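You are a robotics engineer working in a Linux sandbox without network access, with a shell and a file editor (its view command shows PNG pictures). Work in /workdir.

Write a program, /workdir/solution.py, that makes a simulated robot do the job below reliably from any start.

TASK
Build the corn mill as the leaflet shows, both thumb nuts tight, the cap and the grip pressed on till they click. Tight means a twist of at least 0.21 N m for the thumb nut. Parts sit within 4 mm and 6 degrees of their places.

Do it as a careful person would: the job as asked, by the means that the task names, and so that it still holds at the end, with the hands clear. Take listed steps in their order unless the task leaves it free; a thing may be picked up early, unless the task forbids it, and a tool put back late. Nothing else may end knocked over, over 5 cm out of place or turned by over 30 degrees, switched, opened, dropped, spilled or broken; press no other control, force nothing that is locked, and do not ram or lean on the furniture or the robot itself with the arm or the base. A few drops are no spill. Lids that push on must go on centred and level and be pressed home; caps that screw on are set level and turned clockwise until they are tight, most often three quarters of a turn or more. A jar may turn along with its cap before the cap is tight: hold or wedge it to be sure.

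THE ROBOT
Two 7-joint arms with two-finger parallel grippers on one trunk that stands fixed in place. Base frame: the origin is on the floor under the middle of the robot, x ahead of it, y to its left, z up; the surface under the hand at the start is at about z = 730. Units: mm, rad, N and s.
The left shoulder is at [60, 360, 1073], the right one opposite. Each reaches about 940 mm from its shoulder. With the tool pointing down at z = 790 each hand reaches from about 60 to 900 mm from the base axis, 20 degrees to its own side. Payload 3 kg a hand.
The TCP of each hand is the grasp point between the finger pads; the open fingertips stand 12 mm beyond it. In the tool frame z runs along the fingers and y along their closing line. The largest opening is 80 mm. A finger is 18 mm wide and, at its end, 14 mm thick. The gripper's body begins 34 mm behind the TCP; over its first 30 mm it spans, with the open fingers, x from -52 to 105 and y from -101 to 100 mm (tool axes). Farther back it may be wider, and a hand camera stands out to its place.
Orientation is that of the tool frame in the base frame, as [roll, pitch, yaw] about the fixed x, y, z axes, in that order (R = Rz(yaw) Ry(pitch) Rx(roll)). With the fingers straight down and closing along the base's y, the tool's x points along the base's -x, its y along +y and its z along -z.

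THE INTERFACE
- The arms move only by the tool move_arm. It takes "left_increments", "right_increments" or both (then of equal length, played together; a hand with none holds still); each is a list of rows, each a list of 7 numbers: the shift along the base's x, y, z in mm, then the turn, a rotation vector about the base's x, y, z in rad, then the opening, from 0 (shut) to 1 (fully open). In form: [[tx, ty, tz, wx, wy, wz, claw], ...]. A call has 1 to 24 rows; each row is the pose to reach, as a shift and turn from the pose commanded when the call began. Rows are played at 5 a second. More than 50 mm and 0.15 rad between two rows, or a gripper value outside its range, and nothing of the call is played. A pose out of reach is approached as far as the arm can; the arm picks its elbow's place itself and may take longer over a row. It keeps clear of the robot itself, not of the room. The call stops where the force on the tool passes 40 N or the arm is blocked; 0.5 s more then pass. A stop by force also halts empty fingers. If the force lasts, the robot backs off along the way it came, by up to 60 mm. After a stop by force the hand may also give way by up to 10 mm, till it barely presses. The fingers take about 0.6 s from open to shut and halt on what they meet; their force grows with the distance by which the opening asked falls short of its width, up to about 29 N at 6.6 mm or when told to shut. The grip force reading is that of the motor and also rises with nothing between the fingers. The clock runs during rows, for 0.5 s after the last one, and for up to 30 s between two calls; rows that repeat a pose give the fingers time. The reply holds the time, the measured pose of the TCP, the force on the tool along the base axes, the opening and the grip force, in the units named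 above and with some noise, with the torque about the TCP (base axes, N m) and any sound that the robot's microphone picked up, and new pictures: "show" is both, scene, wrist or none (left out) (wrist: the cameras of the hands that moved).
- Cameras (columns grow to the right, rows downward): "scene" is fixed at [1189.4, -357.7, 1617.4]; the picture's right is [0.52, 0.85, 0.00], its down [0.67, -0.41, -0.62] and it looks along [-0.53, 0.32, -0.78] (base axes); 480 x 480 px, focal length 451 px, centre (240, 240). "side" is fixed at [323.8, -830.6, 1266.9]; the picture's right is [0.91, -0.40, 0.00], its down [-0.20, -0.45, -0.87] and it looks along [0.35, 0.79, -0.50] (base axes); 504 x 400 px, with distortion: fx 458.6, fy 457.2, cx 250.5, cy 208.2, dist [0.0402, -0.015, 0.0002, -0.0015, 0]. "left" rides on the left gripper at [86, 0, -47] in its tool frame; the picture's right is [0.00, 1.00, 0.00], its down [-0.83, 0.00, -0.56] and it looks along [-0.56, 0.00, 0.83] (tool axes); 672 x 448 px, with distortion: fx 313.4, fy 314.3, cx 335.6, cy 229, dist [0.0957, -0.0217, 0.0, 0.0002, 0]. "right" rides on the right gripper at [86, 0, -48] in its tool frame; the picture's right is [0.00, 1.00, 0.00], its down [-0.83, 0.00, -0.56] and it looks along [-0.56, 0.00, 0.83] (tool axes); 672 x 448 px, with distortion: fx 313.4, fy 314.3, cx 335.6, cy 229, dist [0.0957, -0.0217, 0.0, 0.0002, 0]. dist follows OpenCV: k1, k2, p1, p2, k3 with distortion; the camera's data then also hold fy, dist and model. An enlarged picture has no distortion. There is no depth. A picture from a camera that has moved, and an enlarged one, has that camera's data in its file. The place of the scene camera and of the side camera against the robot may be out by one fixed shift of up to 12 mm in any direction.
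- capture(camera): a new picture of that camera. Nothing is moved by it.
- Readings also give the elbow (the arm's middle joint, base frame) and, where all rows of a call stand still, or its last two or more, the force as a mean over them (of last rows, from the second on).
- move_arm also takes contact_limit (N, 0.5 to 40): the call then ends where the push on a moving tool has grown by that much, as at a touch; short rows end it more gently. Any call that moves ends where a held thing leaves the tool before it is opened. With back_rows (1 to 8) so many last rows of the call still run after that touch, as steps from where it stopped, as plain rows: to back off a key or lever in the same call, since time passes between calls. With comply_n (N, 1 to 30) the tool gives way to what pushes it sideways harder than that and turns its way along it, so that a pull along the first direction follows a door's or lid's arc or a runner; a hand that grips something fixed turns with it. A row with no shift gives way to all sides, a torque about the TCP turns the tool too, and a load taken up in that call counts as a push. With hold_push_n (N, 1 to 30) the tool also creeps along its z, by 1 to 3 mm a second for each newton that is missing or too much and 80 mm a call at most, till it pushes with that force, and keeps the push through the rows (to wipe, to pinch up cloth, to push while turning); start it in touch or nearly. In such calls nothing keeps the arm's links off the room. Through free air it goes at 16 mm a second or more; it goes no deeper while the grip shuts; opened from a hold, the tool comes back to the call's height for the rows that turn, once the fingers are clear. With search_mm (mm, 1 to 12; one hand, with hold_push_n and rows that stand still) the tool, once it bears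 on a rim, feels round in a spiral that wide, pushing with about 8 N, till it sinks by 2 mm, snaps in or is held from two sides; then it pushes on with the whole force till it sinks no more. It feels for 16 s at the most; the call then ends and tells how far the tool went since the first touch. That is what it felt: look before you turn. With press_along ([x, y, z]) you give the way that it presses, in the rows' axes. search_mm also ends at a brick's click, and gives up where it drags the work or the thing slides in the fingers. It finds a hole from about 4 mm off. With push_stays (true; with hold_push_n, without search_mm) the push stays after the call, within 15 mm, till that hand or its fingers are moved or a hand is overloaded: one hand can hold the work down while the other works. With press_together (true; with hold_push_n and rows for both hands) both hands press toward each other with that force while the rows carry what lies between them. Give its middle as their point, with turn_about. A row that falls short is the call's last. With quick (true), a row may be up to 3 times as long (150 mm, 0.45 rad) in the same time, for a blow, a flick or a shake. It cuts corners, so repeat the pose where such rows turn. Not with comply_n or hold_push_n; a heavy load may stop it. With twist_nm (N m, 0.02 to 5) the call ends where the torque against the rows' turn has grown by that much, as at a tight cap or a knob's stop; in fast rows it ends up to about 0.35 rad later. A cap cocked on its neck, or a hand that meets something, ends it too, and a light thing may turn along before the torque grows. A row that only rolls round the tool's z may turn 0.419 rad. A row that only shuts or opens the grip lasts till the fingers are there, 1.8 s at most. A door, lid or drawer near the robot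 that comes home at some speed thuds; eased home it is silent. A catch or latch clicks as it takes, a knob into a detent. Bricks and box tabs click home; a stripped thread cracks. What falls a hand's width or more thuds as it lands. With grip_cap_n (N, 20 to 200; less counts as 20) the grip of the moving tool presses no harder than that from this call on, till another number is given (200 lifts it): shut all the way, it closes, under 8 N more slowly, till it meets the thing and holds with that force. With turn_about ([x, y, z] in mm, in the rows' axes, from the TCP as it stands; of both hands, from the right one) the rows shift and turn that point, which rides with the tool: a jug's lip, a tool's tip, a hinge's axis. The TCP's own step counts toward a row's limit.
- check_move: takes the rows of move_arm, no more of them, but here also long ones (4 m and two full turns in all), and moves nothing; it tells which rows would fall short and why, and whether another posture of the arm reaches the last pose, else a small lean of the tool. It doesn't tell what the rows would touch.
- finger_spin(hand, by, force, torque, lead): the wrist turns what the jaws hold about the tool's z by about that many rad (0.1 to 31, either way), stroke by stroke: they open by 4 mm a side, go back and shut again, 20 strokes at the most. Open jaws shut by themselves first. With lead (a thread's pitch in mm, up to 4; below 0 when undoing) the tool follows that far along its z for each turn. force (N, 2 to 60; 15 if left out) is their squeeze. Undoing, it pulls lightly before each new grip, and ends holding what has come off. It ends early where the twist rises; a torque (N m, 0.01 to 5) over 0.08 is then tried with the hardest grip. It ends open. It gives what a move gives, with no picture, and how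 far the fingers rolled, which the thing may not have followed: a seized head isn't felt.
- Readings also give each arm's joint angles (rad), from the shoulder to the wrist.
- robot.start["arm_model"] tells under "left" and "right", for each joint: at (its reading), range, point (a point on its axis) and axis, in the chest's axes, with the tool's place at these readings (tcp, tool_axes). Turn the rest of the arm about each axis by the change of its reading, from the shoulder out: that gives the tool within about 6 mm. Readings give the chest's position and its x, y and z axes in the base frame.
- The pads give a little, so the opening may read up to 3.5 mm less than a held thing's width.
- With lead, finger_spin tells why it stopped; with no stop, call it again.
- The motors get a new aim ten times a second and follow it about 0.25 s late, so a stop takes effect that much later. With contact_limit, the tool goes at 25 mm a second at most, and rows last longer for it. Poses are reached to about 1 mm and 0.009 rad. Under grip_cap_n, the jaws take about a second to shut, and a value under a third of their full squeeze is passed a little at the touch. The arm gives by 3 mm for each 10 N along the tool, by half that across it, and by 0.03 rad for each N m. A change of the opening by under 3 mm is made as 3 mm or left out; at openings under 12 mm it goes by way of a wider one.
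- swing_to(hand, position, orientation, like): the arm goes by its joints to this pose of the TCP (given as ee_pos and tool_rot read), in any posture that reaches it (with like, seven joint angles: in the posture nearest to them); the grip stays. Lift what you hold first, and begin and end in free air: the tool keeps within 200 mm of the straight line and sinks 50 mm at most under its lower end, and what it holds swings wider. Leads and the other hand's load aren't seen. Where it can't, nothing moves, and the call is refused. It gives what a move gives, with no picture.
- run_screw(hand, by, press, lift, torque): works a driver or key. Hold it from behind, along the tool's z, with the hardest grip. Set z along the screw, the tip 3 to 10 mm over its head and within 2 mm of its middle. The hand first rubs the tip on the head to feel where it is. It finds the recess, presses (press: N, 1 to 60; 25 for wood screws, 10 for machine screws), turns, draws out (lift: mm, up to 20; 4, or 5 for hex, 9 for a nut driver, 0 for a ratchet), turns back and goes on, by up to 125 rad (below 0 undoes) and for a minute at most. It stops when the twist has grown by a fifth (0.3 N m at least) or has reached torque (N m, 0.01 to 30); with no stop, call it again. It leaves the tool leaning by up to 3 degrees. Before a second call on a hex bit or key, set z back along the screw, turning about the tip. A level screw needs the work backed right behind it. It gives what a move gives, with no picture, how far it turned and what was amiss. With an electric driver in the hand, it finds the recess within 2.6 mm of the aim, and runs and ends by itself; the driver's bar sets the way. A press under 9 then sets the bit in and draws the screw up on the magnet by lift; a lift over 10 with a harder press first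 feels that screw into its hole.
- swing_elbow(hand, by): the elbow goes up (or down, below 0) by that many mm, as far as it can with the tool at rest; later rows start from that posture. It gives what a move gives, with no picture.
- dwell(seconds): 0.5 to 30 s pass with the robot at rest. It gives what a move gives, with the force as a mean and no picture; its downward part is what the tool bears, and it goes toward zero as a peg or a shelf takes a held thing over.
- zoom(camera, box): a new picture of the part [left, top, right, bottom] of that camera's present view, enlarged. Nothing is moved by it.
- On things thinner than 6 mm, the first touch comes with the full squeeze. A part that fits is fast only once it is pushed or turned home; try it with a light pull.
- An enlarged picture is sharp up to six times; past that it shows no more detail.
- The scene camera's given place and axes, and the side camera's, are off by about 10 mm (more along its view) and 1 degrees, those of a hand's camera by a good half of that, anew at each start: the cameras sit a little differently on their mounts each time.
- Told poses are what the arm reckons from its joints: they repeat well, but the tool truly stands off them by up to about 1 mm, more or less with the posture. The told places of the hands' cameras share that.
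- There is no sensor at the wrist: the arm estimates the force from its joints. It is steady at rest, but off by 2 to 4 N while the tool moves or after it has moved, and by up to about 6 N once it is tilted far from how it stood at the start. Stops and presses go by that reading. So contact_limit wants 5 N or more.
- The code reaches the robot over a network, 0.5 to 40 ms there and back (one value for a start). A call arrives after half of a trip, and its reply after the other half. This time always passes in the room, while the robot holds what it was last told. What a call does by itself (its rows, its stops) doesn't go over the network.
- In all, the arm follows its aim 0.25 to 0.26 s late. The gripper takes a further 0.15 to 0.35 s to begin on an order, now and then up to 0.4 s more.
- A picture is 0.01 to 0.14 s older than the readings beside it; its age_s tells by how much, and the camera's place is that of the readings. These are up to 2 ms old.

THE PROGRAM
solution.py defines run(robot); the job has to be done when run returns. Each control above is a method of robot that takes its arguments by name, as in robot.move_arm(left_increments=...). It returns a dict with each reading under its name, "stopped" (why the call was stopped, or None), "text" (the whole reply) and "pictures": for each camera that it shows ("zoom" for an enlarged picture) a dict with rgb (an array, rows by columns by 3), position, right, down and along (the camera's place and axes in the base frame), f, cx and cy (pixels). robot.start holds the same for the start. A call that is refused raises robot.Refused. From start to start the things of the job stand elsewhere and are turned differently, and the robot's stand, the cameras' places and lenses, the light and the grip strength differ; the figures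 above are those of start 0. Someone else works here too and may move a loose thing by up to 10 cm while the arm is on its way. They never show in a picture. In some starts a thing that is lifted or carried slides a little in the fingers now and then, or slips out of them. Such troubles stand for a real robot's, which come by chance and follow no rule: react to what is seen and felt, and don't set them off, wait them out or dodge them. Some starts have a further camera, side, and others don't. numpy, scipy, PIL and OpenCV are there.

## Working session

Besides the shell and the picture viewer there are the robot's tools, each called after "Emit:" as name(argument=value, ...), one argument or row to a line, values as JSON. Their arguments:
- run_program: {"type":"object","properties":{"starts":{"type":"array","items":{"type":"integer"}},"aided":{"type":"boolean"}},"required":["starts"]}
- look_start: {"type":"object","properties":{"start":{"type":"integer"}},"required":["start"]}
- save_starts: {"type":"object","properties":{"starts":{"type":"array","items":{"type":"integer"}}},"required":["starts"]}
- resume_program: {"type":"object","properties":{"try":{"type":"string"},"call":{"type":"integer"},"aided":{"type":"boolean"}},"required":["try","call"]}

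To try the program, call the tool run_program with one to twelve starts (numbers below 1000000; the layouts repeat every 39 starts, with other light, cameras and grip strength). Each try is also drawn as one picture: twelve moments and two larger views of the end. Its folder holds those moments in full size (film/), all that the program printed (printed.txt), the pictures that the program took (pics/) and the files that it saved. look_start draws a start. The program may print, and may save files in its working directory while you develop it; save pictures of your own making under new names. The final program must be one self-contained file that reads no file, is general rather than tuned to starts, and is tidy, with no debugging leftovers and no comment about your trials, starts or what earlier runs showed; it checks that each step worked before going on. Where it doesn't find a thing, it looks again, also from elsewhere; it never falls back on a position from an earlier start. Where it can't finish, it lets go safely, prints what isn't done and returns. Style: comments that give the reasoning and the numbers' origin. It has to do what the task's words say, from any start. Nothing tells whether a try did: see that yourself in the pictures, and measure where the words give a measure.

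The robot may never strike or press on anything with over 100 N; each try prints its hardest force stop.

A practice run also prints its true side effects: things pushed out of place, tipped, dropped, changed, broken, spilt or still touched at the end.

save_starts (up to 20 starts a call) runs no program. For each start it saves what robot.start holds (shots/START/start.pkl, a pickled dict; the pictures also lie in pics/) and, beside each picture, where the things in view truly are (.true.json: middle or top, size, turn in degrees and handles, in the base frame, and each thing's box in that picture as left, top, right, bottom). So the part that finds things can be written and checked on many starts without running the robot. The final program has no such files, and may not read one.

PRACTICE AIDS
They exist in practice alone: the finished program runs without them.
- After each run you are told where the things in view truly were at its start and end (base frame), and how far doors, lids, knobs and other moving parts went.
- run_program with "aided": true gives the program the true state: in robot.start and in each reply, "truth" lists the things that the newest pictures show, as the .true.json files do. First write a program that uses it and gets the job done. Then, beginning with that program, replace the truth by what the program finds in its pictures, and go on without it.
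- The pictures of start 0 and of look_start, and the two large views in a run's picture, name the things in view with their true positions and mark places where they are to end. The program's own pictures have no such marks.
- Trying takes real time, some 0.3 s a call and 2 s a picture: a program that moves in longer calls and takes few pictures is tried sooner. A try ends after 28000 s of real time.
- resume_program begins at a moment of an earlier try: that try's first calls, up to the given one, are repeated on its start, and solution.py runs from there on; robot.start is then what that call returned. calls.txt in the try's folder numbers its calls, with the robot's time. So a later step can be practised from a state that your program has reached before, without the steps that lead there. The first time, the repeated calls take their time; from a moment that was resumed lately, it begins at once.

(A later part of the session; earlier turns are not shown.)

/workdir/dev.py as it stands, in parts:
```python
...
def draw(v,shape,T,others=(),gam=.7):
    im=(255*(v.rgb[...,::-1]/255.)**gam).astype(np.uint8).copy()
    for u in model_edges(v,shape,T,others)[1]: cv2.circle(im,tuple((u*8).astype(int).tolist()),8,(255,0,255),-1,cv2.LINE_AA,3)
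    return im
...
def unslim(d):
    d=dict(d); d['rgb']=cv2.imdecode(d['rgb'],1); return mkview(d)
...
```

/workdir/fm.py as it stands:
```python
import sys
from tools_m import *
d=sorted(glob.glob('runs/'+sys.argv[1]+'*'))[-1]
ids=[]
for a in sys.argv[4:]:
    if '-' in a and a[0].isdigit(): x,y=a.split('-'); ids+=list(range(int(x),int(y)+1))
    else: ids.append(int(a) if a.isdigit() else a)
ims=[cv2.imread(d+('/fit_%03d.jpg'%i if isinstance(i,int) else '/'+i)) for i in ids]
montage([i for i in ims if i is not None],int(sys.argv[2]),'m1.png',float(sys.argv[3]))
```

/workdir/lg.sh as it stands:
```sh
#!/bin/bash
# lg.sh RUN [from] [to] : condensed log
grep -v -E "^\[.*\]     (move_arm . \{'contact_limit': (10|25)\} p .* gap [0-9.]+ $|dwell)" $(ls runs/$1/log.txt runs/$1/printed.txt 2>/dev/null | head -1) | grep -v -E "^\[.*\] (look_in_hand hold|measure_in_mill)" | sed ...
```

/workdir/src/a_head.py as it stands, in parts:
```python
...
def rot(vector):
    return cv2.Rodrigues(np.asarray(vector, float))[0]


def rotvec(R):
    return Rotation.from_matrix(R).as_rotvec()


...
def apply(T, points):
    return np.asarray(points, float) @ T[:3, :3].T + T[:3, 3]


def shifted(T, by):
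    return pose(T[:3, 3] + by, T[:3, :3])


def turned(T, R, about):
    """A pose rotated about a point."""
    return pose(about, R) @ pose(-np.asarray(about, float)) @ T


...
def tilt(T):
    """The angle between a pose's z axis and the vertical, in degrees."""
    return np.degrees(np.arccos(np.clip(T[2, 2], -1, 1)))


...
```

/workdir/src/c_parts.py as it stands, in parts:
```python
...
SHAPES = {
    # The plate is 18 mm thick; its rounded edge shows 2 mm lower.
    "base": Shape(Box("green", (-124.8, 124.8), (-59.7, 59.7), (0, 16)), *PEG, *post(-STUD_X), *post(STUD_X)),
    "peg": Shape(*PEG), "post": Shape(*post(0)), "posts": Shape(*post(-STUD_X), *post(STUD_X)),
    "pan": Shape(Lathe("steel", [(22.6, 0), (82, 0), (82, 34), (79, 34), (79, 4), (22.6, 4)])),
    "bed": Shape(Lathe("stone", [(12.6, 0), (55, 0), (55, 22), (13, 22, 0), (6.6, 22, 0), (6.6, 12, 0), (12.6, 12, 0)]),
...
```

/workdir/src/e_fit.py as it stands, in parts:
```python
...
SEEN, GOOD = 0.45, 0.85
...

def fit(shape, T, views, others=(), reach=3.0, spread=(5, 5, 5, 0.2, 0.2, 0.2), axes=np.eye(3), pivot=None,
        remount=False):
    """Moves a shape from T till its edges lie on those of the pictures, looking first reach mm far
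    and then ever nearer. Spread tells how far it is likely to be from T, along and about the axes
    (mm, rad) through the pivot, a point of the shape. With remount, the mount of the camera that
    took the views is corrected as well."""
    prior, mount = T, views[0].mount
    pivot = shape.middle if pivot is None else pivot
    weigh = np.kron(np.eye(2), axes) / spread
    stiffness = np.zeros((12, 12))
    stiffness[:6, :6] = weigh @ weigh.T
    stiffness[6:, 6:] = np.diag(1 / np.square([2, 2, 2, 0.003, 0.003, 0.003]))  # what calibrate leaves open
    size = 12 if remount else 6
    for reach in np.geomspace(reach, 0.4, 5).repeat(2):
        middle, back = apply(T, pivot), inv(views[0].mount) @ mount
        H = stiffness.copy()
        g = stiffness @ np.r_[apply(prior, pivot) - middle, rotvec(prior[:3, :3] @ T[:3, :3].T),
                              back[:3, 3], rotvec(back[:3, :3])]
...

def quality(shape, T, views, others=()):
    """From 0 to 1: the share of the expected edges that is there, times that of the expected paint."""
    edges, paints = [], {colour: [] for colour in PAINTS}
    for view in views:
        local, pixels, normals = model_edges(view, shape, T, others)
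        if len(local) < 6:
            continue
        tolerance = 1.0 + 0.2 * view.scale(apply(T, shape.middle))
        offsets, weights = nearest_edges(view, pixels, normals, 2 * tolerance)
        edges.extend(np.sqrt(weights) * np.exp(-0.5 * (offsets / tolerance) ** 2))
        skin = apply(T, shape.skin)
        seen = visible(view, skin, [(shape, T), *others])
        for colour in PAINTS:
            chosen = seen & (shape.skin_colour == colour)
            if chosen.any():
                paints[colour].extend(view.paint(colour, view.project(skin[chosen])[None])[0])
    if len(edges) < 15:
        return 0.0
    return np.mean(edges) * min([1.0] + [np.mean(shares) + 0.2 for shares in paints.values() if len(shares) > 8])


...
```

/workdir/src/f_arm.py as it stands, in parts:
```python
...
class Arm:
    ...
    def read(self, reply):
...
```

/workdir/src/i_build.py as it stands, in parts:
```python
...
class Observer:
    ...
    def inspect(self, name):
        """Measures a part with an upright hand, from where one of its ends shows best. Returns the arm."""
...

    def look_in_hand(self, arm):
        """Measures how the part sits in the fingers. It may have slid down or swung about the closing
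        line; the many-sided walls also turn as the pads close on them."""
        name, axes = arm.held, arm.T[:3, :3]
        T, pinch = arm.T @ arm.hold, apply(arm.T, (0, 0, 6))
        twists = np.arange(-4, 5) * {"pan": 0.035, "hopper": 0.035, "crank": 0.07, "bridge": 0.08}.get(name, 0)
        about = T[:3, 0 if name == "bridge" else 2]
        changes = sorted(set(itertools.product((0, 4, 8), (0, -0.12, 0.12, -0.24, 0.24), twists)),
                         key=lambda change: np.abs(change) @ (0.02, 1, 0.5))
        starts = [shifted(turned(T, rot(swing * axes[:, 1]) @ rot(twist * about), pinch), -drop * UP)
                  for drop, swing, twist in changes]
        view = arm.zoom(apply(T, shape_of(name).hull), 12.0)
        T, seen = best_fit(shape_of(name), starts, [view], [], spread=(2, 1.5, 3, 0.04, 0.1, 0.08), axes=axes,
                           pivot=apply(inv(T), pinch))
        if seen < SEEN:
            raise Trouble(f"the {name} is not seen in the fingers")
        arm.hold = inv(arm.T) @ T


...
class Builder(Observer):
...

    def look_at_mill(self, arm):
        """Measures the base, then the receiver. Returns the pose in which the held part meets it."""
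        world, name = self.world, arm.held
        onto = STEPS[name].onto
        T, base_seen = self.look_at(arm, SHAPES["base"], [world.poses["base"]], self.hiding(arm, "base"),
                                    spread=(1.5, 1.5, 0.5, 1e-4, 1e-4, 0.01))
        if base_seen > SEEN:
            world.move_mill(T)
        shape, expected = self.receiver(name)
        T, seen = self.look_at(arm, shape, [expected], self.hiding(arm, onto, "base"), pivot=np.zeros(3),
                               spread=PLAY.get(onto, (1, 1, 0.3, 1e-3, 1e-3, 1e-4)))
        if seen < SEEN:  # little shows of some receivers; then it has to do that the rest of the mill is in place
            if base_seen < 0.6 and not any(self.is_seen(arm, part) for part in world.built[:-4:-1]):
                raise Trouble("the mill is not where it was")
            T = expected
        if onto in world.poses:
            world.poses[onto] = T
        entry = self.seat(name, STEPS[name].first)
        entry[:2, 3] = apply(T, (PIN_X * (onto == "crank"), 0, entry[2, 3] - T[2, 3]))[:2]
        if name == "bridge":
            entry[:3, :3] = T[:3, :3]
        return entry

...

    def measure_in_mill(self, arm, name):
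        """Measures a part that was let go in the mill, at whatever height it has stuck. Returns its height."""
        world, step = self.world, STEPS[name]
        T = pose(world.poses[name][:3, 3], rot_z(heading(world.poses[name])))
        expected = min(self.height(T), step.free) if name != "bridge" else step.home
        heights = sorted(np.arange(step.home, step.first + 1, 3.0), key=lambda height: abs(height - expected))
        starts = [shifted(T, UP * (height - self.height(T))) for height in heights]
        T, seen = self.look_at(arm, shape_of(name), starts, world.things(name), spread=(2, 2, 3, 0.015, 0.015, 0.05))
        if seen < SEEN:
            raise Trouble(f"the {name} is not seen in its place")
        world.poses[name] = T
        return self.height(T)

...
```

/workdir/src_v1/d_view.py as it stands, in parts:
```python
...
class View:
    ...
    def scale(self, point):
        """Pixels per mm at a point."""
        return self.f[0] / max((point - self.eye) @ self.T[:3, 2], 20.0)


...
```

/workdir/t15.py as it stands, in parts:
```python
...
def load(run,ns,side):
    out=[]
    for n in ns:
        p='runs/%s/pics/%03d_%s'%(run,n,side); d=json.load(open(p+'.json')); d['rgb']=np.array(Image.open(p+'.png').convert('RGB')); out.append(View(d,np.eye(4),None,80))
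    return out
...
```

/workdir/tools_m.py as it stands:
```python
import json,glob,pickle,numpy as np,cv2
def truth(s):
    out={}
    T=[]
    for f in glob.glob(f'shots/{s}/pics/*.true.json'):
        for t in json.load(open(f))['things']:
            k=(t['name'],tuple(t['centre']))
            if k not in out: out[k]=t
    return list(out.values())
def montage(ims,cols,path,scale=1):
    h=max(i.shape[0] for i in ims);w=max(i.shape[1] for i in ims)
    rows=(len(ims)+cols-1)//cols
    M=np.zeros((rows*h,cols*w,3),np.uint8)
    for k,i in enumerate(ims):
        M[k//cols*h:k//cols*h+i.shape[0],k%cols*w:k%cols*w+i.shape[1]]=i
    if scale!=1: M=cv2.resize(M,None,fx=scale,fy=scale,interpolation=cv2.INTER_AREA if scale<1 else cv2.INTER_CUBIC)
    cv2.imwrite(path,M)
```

View /workdir/m1.png

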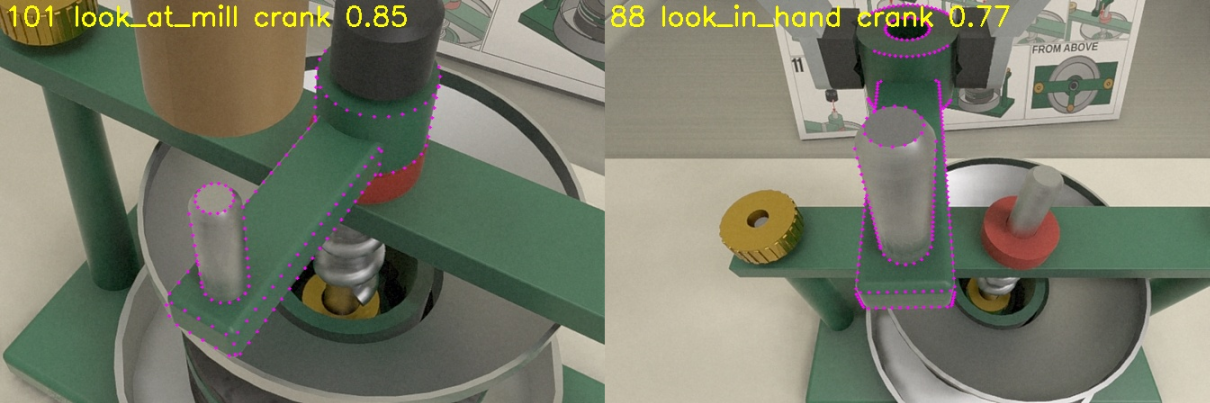

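```bash
cd /workdir
cat > thop.py <<'E'
from dev import *
import sys,time,inspect
src=inspect.getsource if 0 else None
code=open('src/e_fit.py').read()
code=code[code.index('def fit('):code.index('def quality(')].replace('def fit(','def fit2(').replace('remount=False):','remount=False, first=None):').replace('    pivot = shape.middle if pivot is None else pivot\n','    pivot = shape.middle if pivot is None else pivot\n    T = T if first is None else first\n')
exec(code)
def scatter(shape,T,spread,axes,pivot,rng,k=1.5):
    d=rng.normal(size=6)*spread*k
    return shifted(turned(T,rot(axes@d[3:]),apply(T,pivot)),axes@d[:3])
def hop(f,n=16,keep=False):
    shape=SHAPES[f['name']]; views=[unslim(v) for v in f['views']]; others=[(SHAPES[a],X) for a,X in f['others']]
    k={a:b for a,b in f['k'].items() if a!='enough'}
    T0=f['T']; q0=quality(shape,T0,views,others); best=(T0,q0); rng=np.random.default_rng(0)
    spread=np.array(k.get('spread',(5,5,5,.2,.2,.2))); axes=k.get('axes',np.eye(3)); pivot=k.get('pivot'); pivot=shape.middle if pivot is None else pivot
    hist=[]
    for i in range(n):
        S=scatter(shape,best[0],spread,axes,pivot,rng,1.0)
        T=fit2(shape,best[0],views,others,first=S,**k); q=quality(shape,T,views,others)
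        if q>best[1]+0.02: best=(T,q); hist.append((i,round(q,2)))
        if best[1]>GOOD: break
    return q0,best,hist
for run in sys.argv[1:]:
    F=pickle.load(open('runs/%s/fits.pkl'%run,'rb'))
    for f in F:
        if f['who'] in('look_at_mill','measure_in_mill','look_in_hand') and f['name']!='base' and f['n']<125:
            shape=SHAPES[f['name']]; views=[unslim(v) for v in f['views']]; others=[(SHAPES[a],X) for a,X in f['others']]
            if quality(shape,f['T'],views,others)>0.8: continue
            t=time.time(); q0,(T,q),hist=hop(f)
            print(run[4:],f['n'],f['who'],f['name'],'q %.2f -> %.2f'%(q0,q),'d',T[:3,3]-f['T'][:3,3],'tilt %.1f->%.1f'%(tilt(f['T']),tilt(T)),hist,'%.1fs'%(time.time()-t),flush=True)
E
export OMP_NUM_THREADS=1 OPENBLAS_NUM_THREADS=1; (python3 thop.py 033_start73 033_start45 033_start60 > /tmp/h1.txt &  python3 thop.py 033_start77 033_start68 033_start72 > /tmp/h2.txt; wait); cat /tmp/h1.txt /tmp/h2.txt | sed -E 's/ +/ /g; s/np.float64//g'
```

```text
start73 9 look_in_hand pan q 0.76 -> 0.76 d [0. 0. 0.] tilt 2.0->2.0 [] 0.4s
start73 16 look_at_mill peg q 0.77 -> 0.77 d [0. 0. 0.] tilt 0.0->0.0 [] 0.4s
start73 63 look_in_hand nut q 0.73 -> 0.78 d [ 1.43 -0.79 -1.94] tilt 90.6->85.2 [(0, (0.78))] 0.3s
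start73 79 look_in_hand nut q 0.68 -> 0.68 d [0. 0. 0.] tilt 44.7->44.7 [] 0.3s
start73 82 look_in_hand nut q 0.74 -> 0.74 d [0. 0. 0.] tilt 0.3->0.3 [] 0.3s
start73 111 look_in_hand grip q 0.57 -> 0.97 d [-0.96 -0.46 -8.05] tilt 10.8->1.2 [(0, (0.84)), (5, (0.97))] 0.1s
start73 113 look_at_mill crank q 0.73 -> 0.73 d [0. 0. 0.] tilt 2.0->2.0 [] 0.8s
start73 117 look_at_mill crank q 0.58 -> 0.83 d [-1.01 0.14 0.3 ] tilt 2.3->3.9 [(0, (0.62)), (1, (0.65)), (3, (0.83))] 0.8s
start45 14 look_at_mill peg q 0.80 -> 0.80 d [0. 0. 0.] tilt 0.0->0.0 [] 0.3s
start45 20 look_at_mill peg q 0.71 -> 0.71 d [0. 0. 0.] tilt 0.0->0.0 [] 0.3s
start45 35 look_at_mill bed q 0.70 -> 0.70 d [0. 0. 0.] tilt 0.2->0.2 [] 0.5s
start45 44 look_in_hand nut q 0.62 -> 0.70 d [ 1.73 -1.97 -0.72] tilt 0.8->0.3 [(1, (0.7))] 0.3s
start45 47 look_in_hand nut q 0.66 -> 0.66 d [0. 0. 0.] tilt 16.2->16.2 [] 0.3s
start45 48 look_in_hand nut q 0.57 -> 0.57 d [0. 0. 0.] tilt 29.0->29.0 [] 0.3s
start45 51 look_in_hand nut q 0.52 -> 0.57 d [-4.03 4.76 0. ] tilt 0.6->0.7 [(1, (0.57))] 0.3s
start45 52 look_in_hand nut q 0.52 -> 0.52 d [0. 0. 0.] tilt 6.8->6.8 [] 0.3s
start45 53 measure_in_mill nut q 0.31 -> 0.38 d [ 3.04 -5.03 -3.32] tilt 0.1->0.6 [(0, (0.35)), (5, (0.38))] 0.7s
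start45 104 look_at_mill crank q 0.79 -> 0.79 d [0. 0. 0.] tilt 2.5->2.5 [] 0.8s
start60 18 look_at_mill peg q 0.72 -> 0.72 d [0. 0. 0.] tilt 0.0->0.0 [] 0.3s
start60 24 look_in_hand runner q 0.79 -> 0.79 d [0. 0. 0.] tilt 0.2->0.2 [] 0.5s
start60 37 look_at_mill bed q 0.74 -> 0.74 d [0. 0. 0.] tilt 0.1->0.1 [] 0.5s
start60 43 look_at_mill posts q 0.71 -> 0.71 d [0. 0. 0.] tilt 0.0->0.0 [] 0.6s
start60 47 look_at_mill posts q 0.75 -> 0.75 d [0. 0. 0.] tilt 0.0->0.0 [] 0.7s
start60 73 look_in_hand nut q 0.79 -> 0.79 d [0. 0. 0.] tilt 0.3->0.3 [] 0.3s
start60 74 measure_in_mill nut q 0.53 -> 0.53 d [0. 0. 0.] tilt 0.2->0.2 [] 0.7s
start60 80 look_in_hand bush q 0.79 -> 0.79 d [0. 0. 0.] tilt 1.2->1.2 [] 0.3s
start60 88 look_in_hand crank q 0.80 -> 0.80 d [0. 0. 0.] tilt 0.2->0.2 [] 0.5s
start60 95 look_at_mill shaft q 0.73 -> 0.73 d [0. 0. 0.] tilt 0.2->0.2 [] 0.5s
start77 11 look_at_mill peg q 0.77 -> 0.77 d [0. 0. 0.] tilt 0.0->0.0 [] 0.3s
start77 16 look_at_mill peg q 0.65 -> 0.65 d [0. 0. 0.] tilt 0.0->0.0 [] 0.3s
start77 34 look_at_mill bed q 0.74 -> 0.74 d [0. 0. 0.] tilt 0.1->0.1 [] 0.5s
start77 49 look_at_mill post q 0.79 -> 0.79 d [0. 0. 0.] tilt 0.0->0.0 [] 0.3s
start77 88 measure_in_mill crank q 0.77 -> 0.89 d [0.23 0.09 0.44] tilt 1.2->2.4 [(0, (0.89))] 0.1s
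start77 102 measure_in_mill cap q 0.73 -> 0.87 d [ 0.34 0.18 -0.7 ] tilt 0.7->1.4 [(0, (0.87))] 0.1s
start77 103 measure_in_mill grip q 0.35 -> 0.83 d [ 0.7 1.67 -0.13] tilt 0.3->4.0 [(0, (0.66)), (1, (0.83))] 0.7s
start77 114 look_at_mill crank q 0.10 -> 0.14 d [ 0.27 1.26 -0.03] tilt 1.9->1.9 [(13, (0.14))] 0.8s
start77 118 look_at_mill crank q 0.08 -> 0.13 d [-0.83 0.47 -0.09] tilt 2.9->2.9 [(0, (0.1)), (15, (0.13))] 0.8s
start77 120 look_in_hand grip q 0.75 -> 0.96 d [ 3.17 -2.3 -0.42] tilt 23.7->25.9 [(5, (0.96))] 0.1s
start77 121 measure_in_mill grip q 0.08 -> 0.08 d [0. 0. 0.] tilt 0.7->0.7 [] 0.7s
start68 16 measure_in_mill pan q 0.78 -> 0.78 d [0. 0. 0.] tilt 0.2->0.2 [] 0.7s
start68 20 look_at_mill peg q 0.79 -> 0.79 d [0. 0. 0.] tilt 0.0->0.0 [] 0.3s
start68 26 look_in_hand runner q 0.69 -> 0.69 d [0. 0. 0.] tilt 1.3->1.3 [] 0.5s
start68 38 look_at_mill bed q 0.71 -> 0.71 d [0. 0. 0.] tilt 0.1->0.1 [] 0.5s
start68 44 look_at_mill posts q 0.73 -> 0.73 d [0. 0. 0.] tilt 0.0->0.0 [] 0.6s
start68 48 look_at_mill posts q 0.72 -> 0.72 d [0. 0. 0.] tilt 0.0->0.0 [] 0.6s
start68 53 look_at_mill post q 0.77 -> 0.77 d [0. 0. 0.] tilt 0.0->0.0 [] 0.3s
start68 74 look_at_mill shaft q 0.76 -> 0.78 d [-0.04 -0.21 0.03] tilt 0.5->0.5 [(10, (0.78))] 0.5s
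start68 86 look_at_mill crank q 0.57 -> 0.84 d [-0.41 0.04 0.21] tilt 3.2->2.2 [(1, (0.84))] 0.8s
start68 91 look_at_mill crank q 0.75 -> 0.83 d [-0.13 -0.42 0.33] tilt 3.3->3.6 [(1, (0.83))] 0.8s
start68 94 measure_in_mill grip q 0.53 -> 0.89 d [0.23 0.23 0.48] tilt 0.6->4.5 [(0, (0.89))] 0.1s
start68 95 measure_in_mill cap q 0.41 -> 0.91 d [-0.4 -0.62 -0.43] tilt 0.4->2.1 [(0, (0.91))] 0.1s
start68 99 measure_in_mill grip q 0.70 -> 0.80 d [ 1.66 -0.51 -1.92] tilt 0.3->4.4 [(4, (0.76)), (5, (0.8))] 0.7s
start68 100 measure_in_mill cap q 0.78 -> 0.91 d [ 0.25 -0.07 -0.24] tilt 0.6->2.1 [(0, (0.91))] 0.1s
start68 102 measure_in_mill grip q 0.66 -> 0.88 d [ 2.08 -0.55 -4.11] tilt 0.7->3.2 [(5, (0.88))] 0.3s
start72 17 look_at_mill peg q 0.73 -> 0.73 d [0. 0. 0.] tilt 0.0->0.0 [] 0.3s
start72 25 look_at_mill bed q 0.78 -> 0.78 d [0. 0. 0.] tilt 0.1->0.1 [] 0.4s
start72 38 look_at_mill bed q 0.76 -> 0.76 d [0. 0. 0.] tilt 0.1->0.1 [] 0.5s
start72 67 look_in_hand crank q 0.74 -> 0.74 d [0. 0. 0.] tilt 0.2->0.2 [] 0.4s
start72 69 look_at_mill shaft q 0.78 -> 0.78 d [0. 0. 0.] tilt 0.2->0.2 [] 0.5s
start72 70 measure_in_mill crank q 0.59 -> 0.84 d [-0.85 -0.19 1.75] tilt 0.6->3.1 [(0, (0.65)), (3, (0.76)), (4, (0.84))] 0.9s
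start72 84 look_at_mill crank q 0.73 -> 0.73 d [0. 0. 0.] tilt 2.2->2.2 [] 0.8s
start72 87 measure_in_mill grip q 0.72 -> 0.84 d [-0.74 -0.49 1.51] tilt 1.3->3.3 [(0, (0.84))] 0.7s
start72 90 measure_in_mill grip q 0.47 -> 0.83 d [ 1.74 1.43 -3.47] tilt 2.1->3.4 [(3, (0.52)), (4, (0.83))] 0.7s
```

```bash
cd /workdir && W=210 ./lg.sh 033_start45 1 2000 | awk -F'[[ ]' '$2>=165 && $2<=260' | grep -v "twist_nm" | head -50; python3 fm.py 033_start45 3 0.6 43 44 46 47 48 51 52 53 58
```

```text
[168 611s] fit 39 look_in_hand bridge at [605.9 -22.3 954.2] tilt 0.8 d=[0.14 1.02 -0.56] r=[-0.5 -0.7 0. ] q 0.95 
[169 612s] fit 40 look_at_mill base at [649.6 -24.5 741.7] tilt 0.0 d=[-0.29 -1.52 -0.23] r=[0. 0. 0.1] q 0.86 
[170 614s] fit 41 look_at_mill posts at [649.7 -24.6 741.5] tilt 0.0 d=[0.07 -0.15 -0.22] r=[0. -0. 0.] q 0.89 
[174 624s] move_arm r {'contact_limit': 7.0} p [650.4 -25.7 904.1] F [-0.6, 1.8, -2.2] gap 31.7 
[174 624s] lower foot h 146.8 off [0.03 -0.15]
[177 629s] fit 42 measure_in_mill bridge at [649.7 -24.9 880.8] tilt 0.1 d=[-0.07 -0.16 -0.9 ] r=[0. -0.1 0.1] q 0.96 
[177 630s] plan nut1 nut1 left cost 1.15 pick [383. 227. 747.] yaw -68 lean 12 place [649. 84. 916.] yaw -47 lean 12
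[177 630s] ==== pick nut1 left cost 1.15 pick [383. 227. 747.] yaw -68 lean 12 place [649. 84. 916.] yaw -47 lean 12
[180 640s] fit 43 refit nut at [383.2 225.7 730. ] tilt 0.3 d=[-0.47 -0.74 0.17] r=[0.2 0.1 -0. ] q 0.95 
[186 660s] fit 44 look_in_hand nut at [646.4 84.6 931.8] tilt 0.8 d=[-2.04 1.44 1.8 ] r=[0.4 0.5 0. ] q 0.63 
[187 662s] fit 45 look_at_mill base at [650.2 -24.1 741.7] tilt 0.0 d=[0.57 0.35 -0.05] r=[0. -0. -0.1] q 0.78 
[188 663s] fit 46 look_at_mill post at [649.6 84. 742. ] tilt 0.0 d=[-0.16 0.16 0.29] r=[0. -0. -0.] q 0.91 
[192 673s] move_arm l {'contact_limit': 7.0} p [651.1 82.9 920.2] F [-0.3, 0.4, 1.7] gap 28.1 stopped in row 1 (left hand): TOUCH
[192 673s] lower foot h 162.7 off [0.15 -0.35]
[193 674s] fit 47 look_in_hand nut at [644.5 88.2 903.3] tilt 16.2 d=[-5.23 4.66 -1.04] r=[11. 12.1 1.2] q 0.65 
[195 678s] fit 48 look_in_hand nut at [639.4 94.1 938.4] tilt 29.0 d=[-3.9 4.38 3.36] r=[-0.1 0.1 -0.4] q 0.56 
[196 680s] fit 49 look_at_mill base at [650.2 -23.8 741.8] tilt 0.0 d=[-0.02 0.3 0.13] r=[0. 0. 0.] q 0.86 
[197 681s] fit 50 look_at_mill post at [649.6 84.4 742.1] tilt 0.0 d=[-0.17 0.21 0.34] r=[0. -0. -0.] q 0.89 
[199 687s] fit 51 look_in_hand nut at [649.4 84.3 922.1] tilt 0.6 d=[-0.55 -0.54 0.05] r=[0.2 -0.2 0.6] q 0.51 
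[201 693s] move_arm l {'contact_limit': 7.0} p [657.8 77.6 915. ] F [1.6, 2.1, 4.4] gap 27.9 
[201 693s] lower foot h 154.8 off [0.38 -0.29]
[202 695s] fit 52 look_in_hand nut at [651.9 82.3 897.8] tilt 6.8 d=[2.04 -1.63 1.24] r=[6.7 1.4 -1.6] q 0.51 
[205 704s] fit 53 measure_in_mill nut at [655.9 78.5 891.1] tilt 0.1 d=[3.99 -3.85 -6.74] r=[-0. -0.1 -0. ] q 0.30 
[205 704s] TROUBLE in measure_in_mill the nut1 is not seen in its place
[205 704s] Trouble: the nut1 is not seen in its place
[208 710s] ==== take_stock nut1
[235 771s] fit 54 follow_mill base at [649.6 -22.7 742.1] tilt 0.0 d=[-0.55 1.12 0.29] r=[0. 0. -0.3] q 0.65 
[235 771s] follow_mill q 0.65 [649.63 -22.72 742.09]
[235 777s] find crank q0.49 [527. -52. 762.] t0
[235 787s] find nut1 q0.74 [660. 75. 901.] t21
[239 822s] fit 55 refit nut at [658.7 76.6 895.8] tilt 22.6 d=[0.37 -0.56 1.81] r=[0.2 2.3 0.6] q 0.80 
[239 822s] fit 56 lie nut at [662.8 72.8 895.4] tilt 0.0 d=[2.65 -2.24 4.27] r=[0. 0. -0.1] q 0.51 
[239 822s] fit 57 lie nut at [658.2 77.1 895.2] tilt 22.7 d=[-0.55 0.36 1.87] r=[3.8 5.6 -1.9] q 0.82 
[239 823s] fit 58 lie nut at [652.4 79.3 898.2] tilt 50.4 d=[0.36 2.19 -1.76] r=[4.2 -6.4 -8.5] q 0.63 
[239 823s] fit 59 lie nut at [661.6 73.3 909.6] tilt 180.0 d=[1.44 -1.72 2.5 ] r=[0. 0. -0.] q 0.28 
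[239 823s] inspect nut1 left t23
[239 823s] plan nut1 nut1 left cost 0.76 pick [663. 72. 911.] yaw -74 lean 23 place [650. 85. 915.] yaw -68 lean 0
[239 823s] ==== pick nut1 left cost 0.76 pick [663. 72. 911.] yaw -74 lean 23 place [650. 85. 915.] yaw -68 lean 0
[242 832s] fit 60 refit nut at [657.9 78.3 896.7] tilt 23.8 d=[-0.79 1.73 0.97] r=[2.6 -1. -1.1] q 0.87 
[247 852s] fit 61 look_in_hand nut at [650. 82.8 930.2] tilt 1.2 d=[0.13 -2.15 -0.59] r=[-1.2 0.6 -0.1] q 0.97 
[248 854s] fit 62 look_at_mill base at [649.4 -23.1 742.3] tilt 0.0 d=[-0.19 -0.42 0.24] r=[0. -0. 0.3] q 0.74 
[249 855s] fit 63 look_at_mill post at [649.1 85.1 742.7] tilt 0.0 d=[0.13 0.25 0.33] r=[0. -0. -0.] q 0.95 
[252 865s] move_arm l {'contact_limit': 7.0} p [649. 86.3 916.2] F [-0.1, -0.9, 3.0] gap 27.7 stopped in row 1 (left hand): TOUCH
[252 865s] lower foot h 157.2 off [0.32 -0.5 ]
[255 873s] fit 64 measure_in_mill nut at [649.4 84.9 899.8] tilt 0.6 d=[0. 0.41 1.48] r=[0.6 0.2 0. ] q 0.91 
[258 878s] move_arm l {'contact_limit': 7.0} p [649.6 84.7 915.2] F [0.0, 0.9, 2.0] gap 49.8 
```

View /workdir/m1.png

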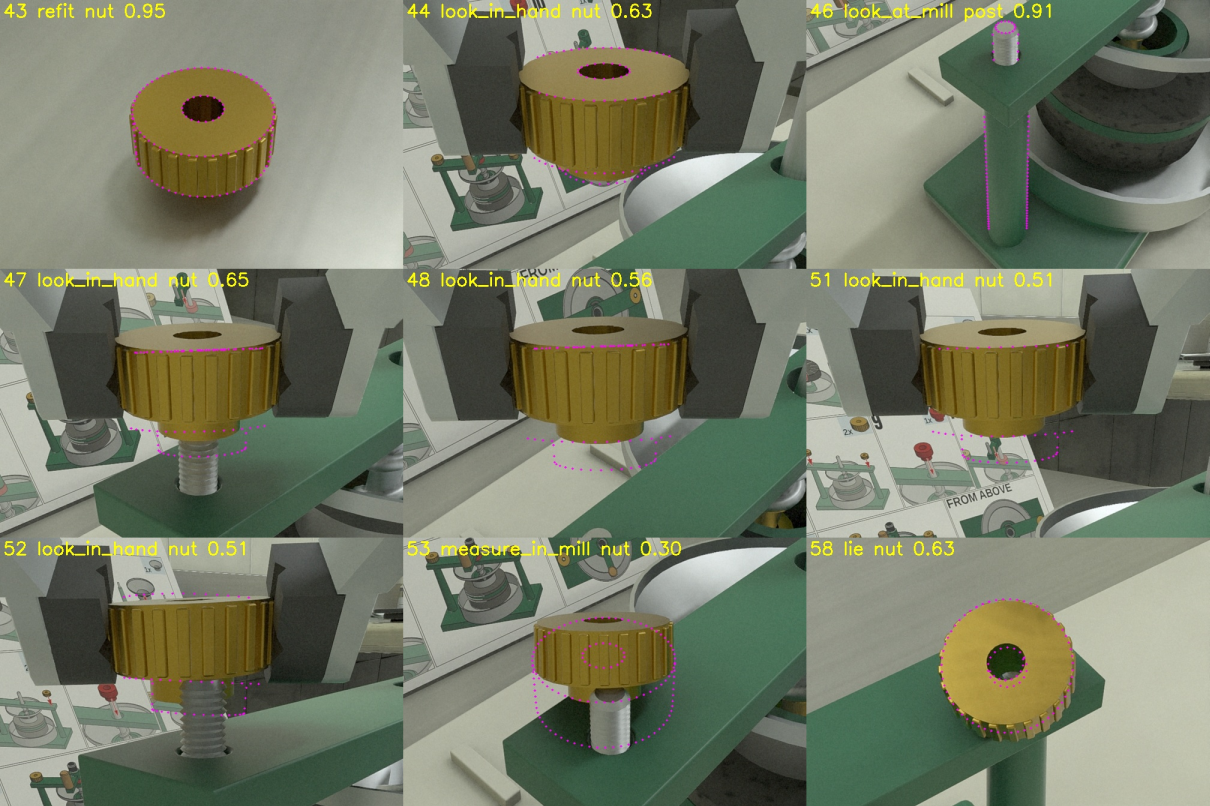

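```bash
cd /workdir && cat > t44.py <<'E'
from dev import *
F={f['n']:f for f in pickle.load(open('runs/033_start45/fits.pkl','rb'))}
ims=[]
for n in (44,47):
    f=F[n]; v=unslim(f['views'][0]); shape=SHAPES['nut']; k=f['k']
    rng=np.random.default_rng(1); res=[]
    for i in range(150):
        d=rng.normal(size=6)*np.array([3,1,3,.03,.25,0]); ax=k['axes']
        S=shifted(turned(F[44]['T0'] if n==44 else f['T0'],rot(ax@d[3:]),apply(f['T0'],k['pivot'])),ax@d[:3])
        T=fit(shape,S,[v],[],**k); res.append((quality(shape,T,[v],[]),T))
    res.sort(key=lambda r:-r[0])
    for q,T in res[:3]+res[10:40:10]: print(n,'%.2f'%q,k['axes'].T@(apply(T,shape.middle)-apply(f['T0'],shape.middle)),np.degrees(k['axes'].T@rotvec(T[:3,:3]@f['T0'][:3,:3].T)))
    ims+=[draw(v,shape,f['T0'])[::-1,::-1].copy(),draw(v,shape,res[0][1])[::-1,::-1].copy()]
    print(v.scale(f['T'][:3,3]),v.gap)
montage(ims,2,'m1.png',1.0)
E
OMP_NUM_THREADS=1 python3 t44.py
```

```text
44 0.76 [-0.42 -0.57 -1.01] [-0.61  0.05 -2.68]
44 0.74 [-0.49 -0.58 -0.97] [0.18 0.05 0.71]
44 0.74 [-0.46 -0.58 -0.99] [0.18 0.06 0.7 ]
44 0.73 [-0.47 -0.57 -0.98] [0.21 0.05 0.82]
44 0.70 [-0.39 -0.58 -1.03] [ 0.03  0.08 -0.09]
44 0.49 [0.99 0.95 3.6 ] [-1.38 14.67 -1.41]
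8.881400810631266 28.1
47 0.63 [ 9.62 -1.32 -2.28] [-1.99 16.32 -3.32]
47 0.63 [4.75 0.15 0.37] [ 0.03 16.35 -2.88]
47 0.61 [ 7.39 -1.68 -1.11] [ 0.04 15.82 -3.37]
47 0.45 [-1.43  0.05  0.74] [ 0.89  6.02 -0.68]
47 0.38 [-5.98  1.07  6.93] [ 1.23  4.45 -0.62]
47 0.36 [2.17 0.71 5.58] [ 3.   -9.2  -0.39]
9.061888041196326 28.1
```

View /workdir/m1.png

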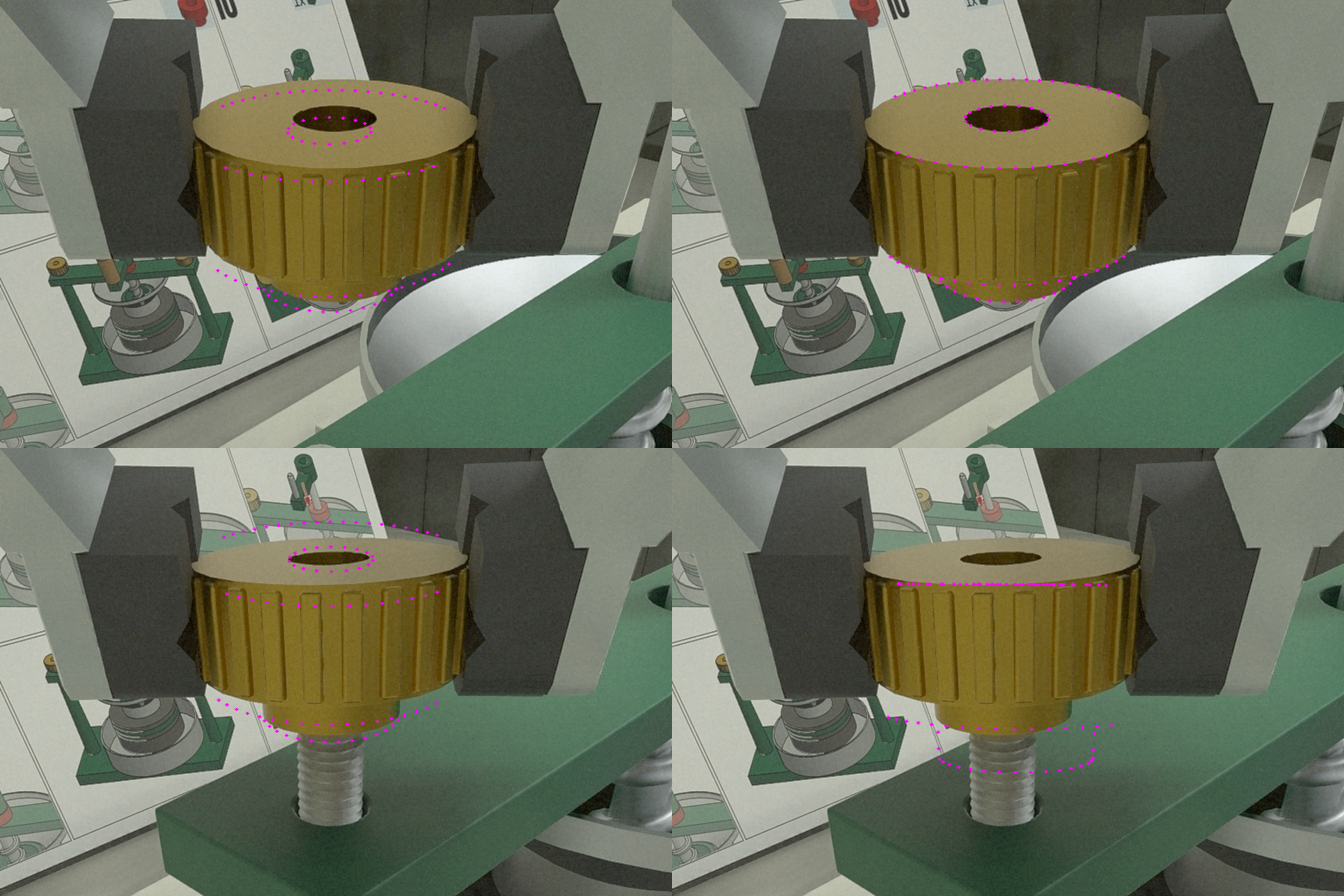

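```bash
cd /workdir && sed -n 1,100p src/d_view.py
```

```text
# ----------------------------------------------------------------------------------------------
# Pictures and model fitting
# ----------------------------------------------------------------------------------------------

# The hand camera's nominal pose in the tool frame (columns: the picture's right, down, along).
CAMERA = pose((85.7, 0.0, -47.5), np.array([[0, 1, 0], [-0.8268, 0, -0.5625], [-0.5625, 0, 0.8268]]).T)


# The paints as log(red / green) and log(blue / green), with the board as white, and their spreads.
PAINTS = {"green": (-0.5, -0.2, 0.3, 0.3), "brass": (0.23, -0.95, 0.25, 0.45), "red": (0.95, -0.07, 0.45, 0.4),
          "wood": (0.23, -0.32, 0.13, 0.2), "stone": (0.0, 0.02, 0.13, 0.17), "black": (0.0, 0.05, 0.16, 0.22)}
DARK = {"stone": -0.5, "black": -0.8}  # the log of the brightness, against the board's, that these stay under


class View:
    """One picture of a hand camera with the camera's true pose."""

    def __init__(self, picture, mount, white, gap):
        axes = np.array([picture["right"], picture["down"], picture["along"]], float).T
        self.told = pose(picture["position"], Rotation.from_matrix(axes).as_matrix())
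        self.rgb = np.asarray(picture["rgb"])
        self.size = np.array(self.rgb.shape[1::-1])
        self.f = np.array([picture["f"], picture.get("fy", picture["f"])])
        self.centre = np.array([picture["cx"], picture["cy"]]) - 0.5  # pixel centres are whole numbers
        self.k1, self.k2 = picture.get("dist", (0, 0))[:2]
        self.white, self.gap = white, gap
        self.set_mount(mount)

    def smooth(self):
        return cv2.GaussianBlur(self.rgb.astype(np.float32), (0, 0), 0.8)

    def tensor(self):
        """The colour gradient's strength by direction, spread over about 1.5 mm or pixels."""
        blur = np.clip(self.f[0] / 500, 1.0, 3.0)
        log = cv2.GaussianBlur(np.log(self.smooth + 25), (0, 0), blur)
        gx, gy = (cv2.Sobel(log, -1, *order, scale=blur / 8) for order in ((1, 0), (0, 1)))
        return cv2.GaussianBlur(np.dstack([(gx * gx).sum(2), (gx * gy).sum(2), (gy * gy).sum(2)]), (0, 0), blur * 0.8)

    def free(self):
        """1 where the fingers do not cover the picture."""
        tool = self.told @ inv(CAMERA)
        return self.uncovered([(FINGER, tool @ pose(R=rot_z(turn)) @ pose((0, self.gap / 2, 0))) for turn in (0, np.pi)])

    def uncovered(self, things):
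        mask = np.ones(self.rgb.shape[:2], np.uint8)
        for shape, T in things:
            for solid in shape.solids:
                points = apply(T, solid.hull)
                points = points[(points - self.eye) @ self.T[:3, 2] > 15]
                if len(points) > 2:
                    cv2.fillConvexPoly(mask, cv2.convexHull(self.project(points).astype(np.int32)), 0)
        return mask

    def paint(self, colour, pixels):
        """How well the pixels show a paint, from 0 to 1."""
        log = np.log((sample(self.smooth, pixels) + 4) / self.white)
        red, blue, red_spread, blue_spread = PAINTS[colour]
        off = ((log[..., 0] - log[..., 1] - red) / red_spread) ** 2 + ((log[..., 2] - log[..., 1] - blue) / blue_spread) ** 2
        return np.clip(1.6 - off, 0, 1) * np.clip((DARK.get(colour, 9) - log[..., 1]) / 0.25 + 0.5, 0, 1)

    def set_mount(self, mount):
        self.mount, self.T = mount, self.told @ mount
        self.eye = self.T[:3, 3]
        self.__dict__.pop("free", None)

    def project(self, points):
        v = (points - self.eye) @ self.T[:3, :3]
        u = v[..., :2] / np.maximum(v[..., 2:], 1.0)
        r2 = np.minimum((u * u).sum(-1, keepdims=True), 2.0)
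        return u * (1 + self.k1 * r2 + self.k2 * r2 * r2) * self.f + self.centre

    def local_rays(self, pixels):
        u = seen = (np.asarray(pixels, float) - self.centre) / self.f
        for _ in range(6):
            r2 = (u * u).sum(-1, keepdims=True)
            u = seen / (1 + self.k1 * r2 + self.k2 * r2 * r2)
        return unit(np.concatenate([u, np.ones_like(u[..., :1])], -1))

    def rays(self, pixels):
        return self.local_rays(pixels) @ self.T[:3, :3].T

    def at_height(self, pixels, z):
        rays = self.rays(pixels)
        return self.eye + rays * (z - self.eye[2]) / np.minimum(rays[..., 2:], -1e-3)

    def shows(self, pixels, mask=None):
        """Which pixels lie in the picture and not on the fingers."""
        within = np.clip(pixels, 3, self.size - 4)
        column, row = np.moveaxis(within.astype(int), -1, 0)
        return (within == pixels).all(-1) & ((self.free if mask is None else mask)[row, column] > 0)

    def scale(self, point):
        """Pixels per mm at a point."""
        return self.f[0] / max((point - self.eye) @ self.T[:3, 2], 20.0)


def sample(image, pixels):
```

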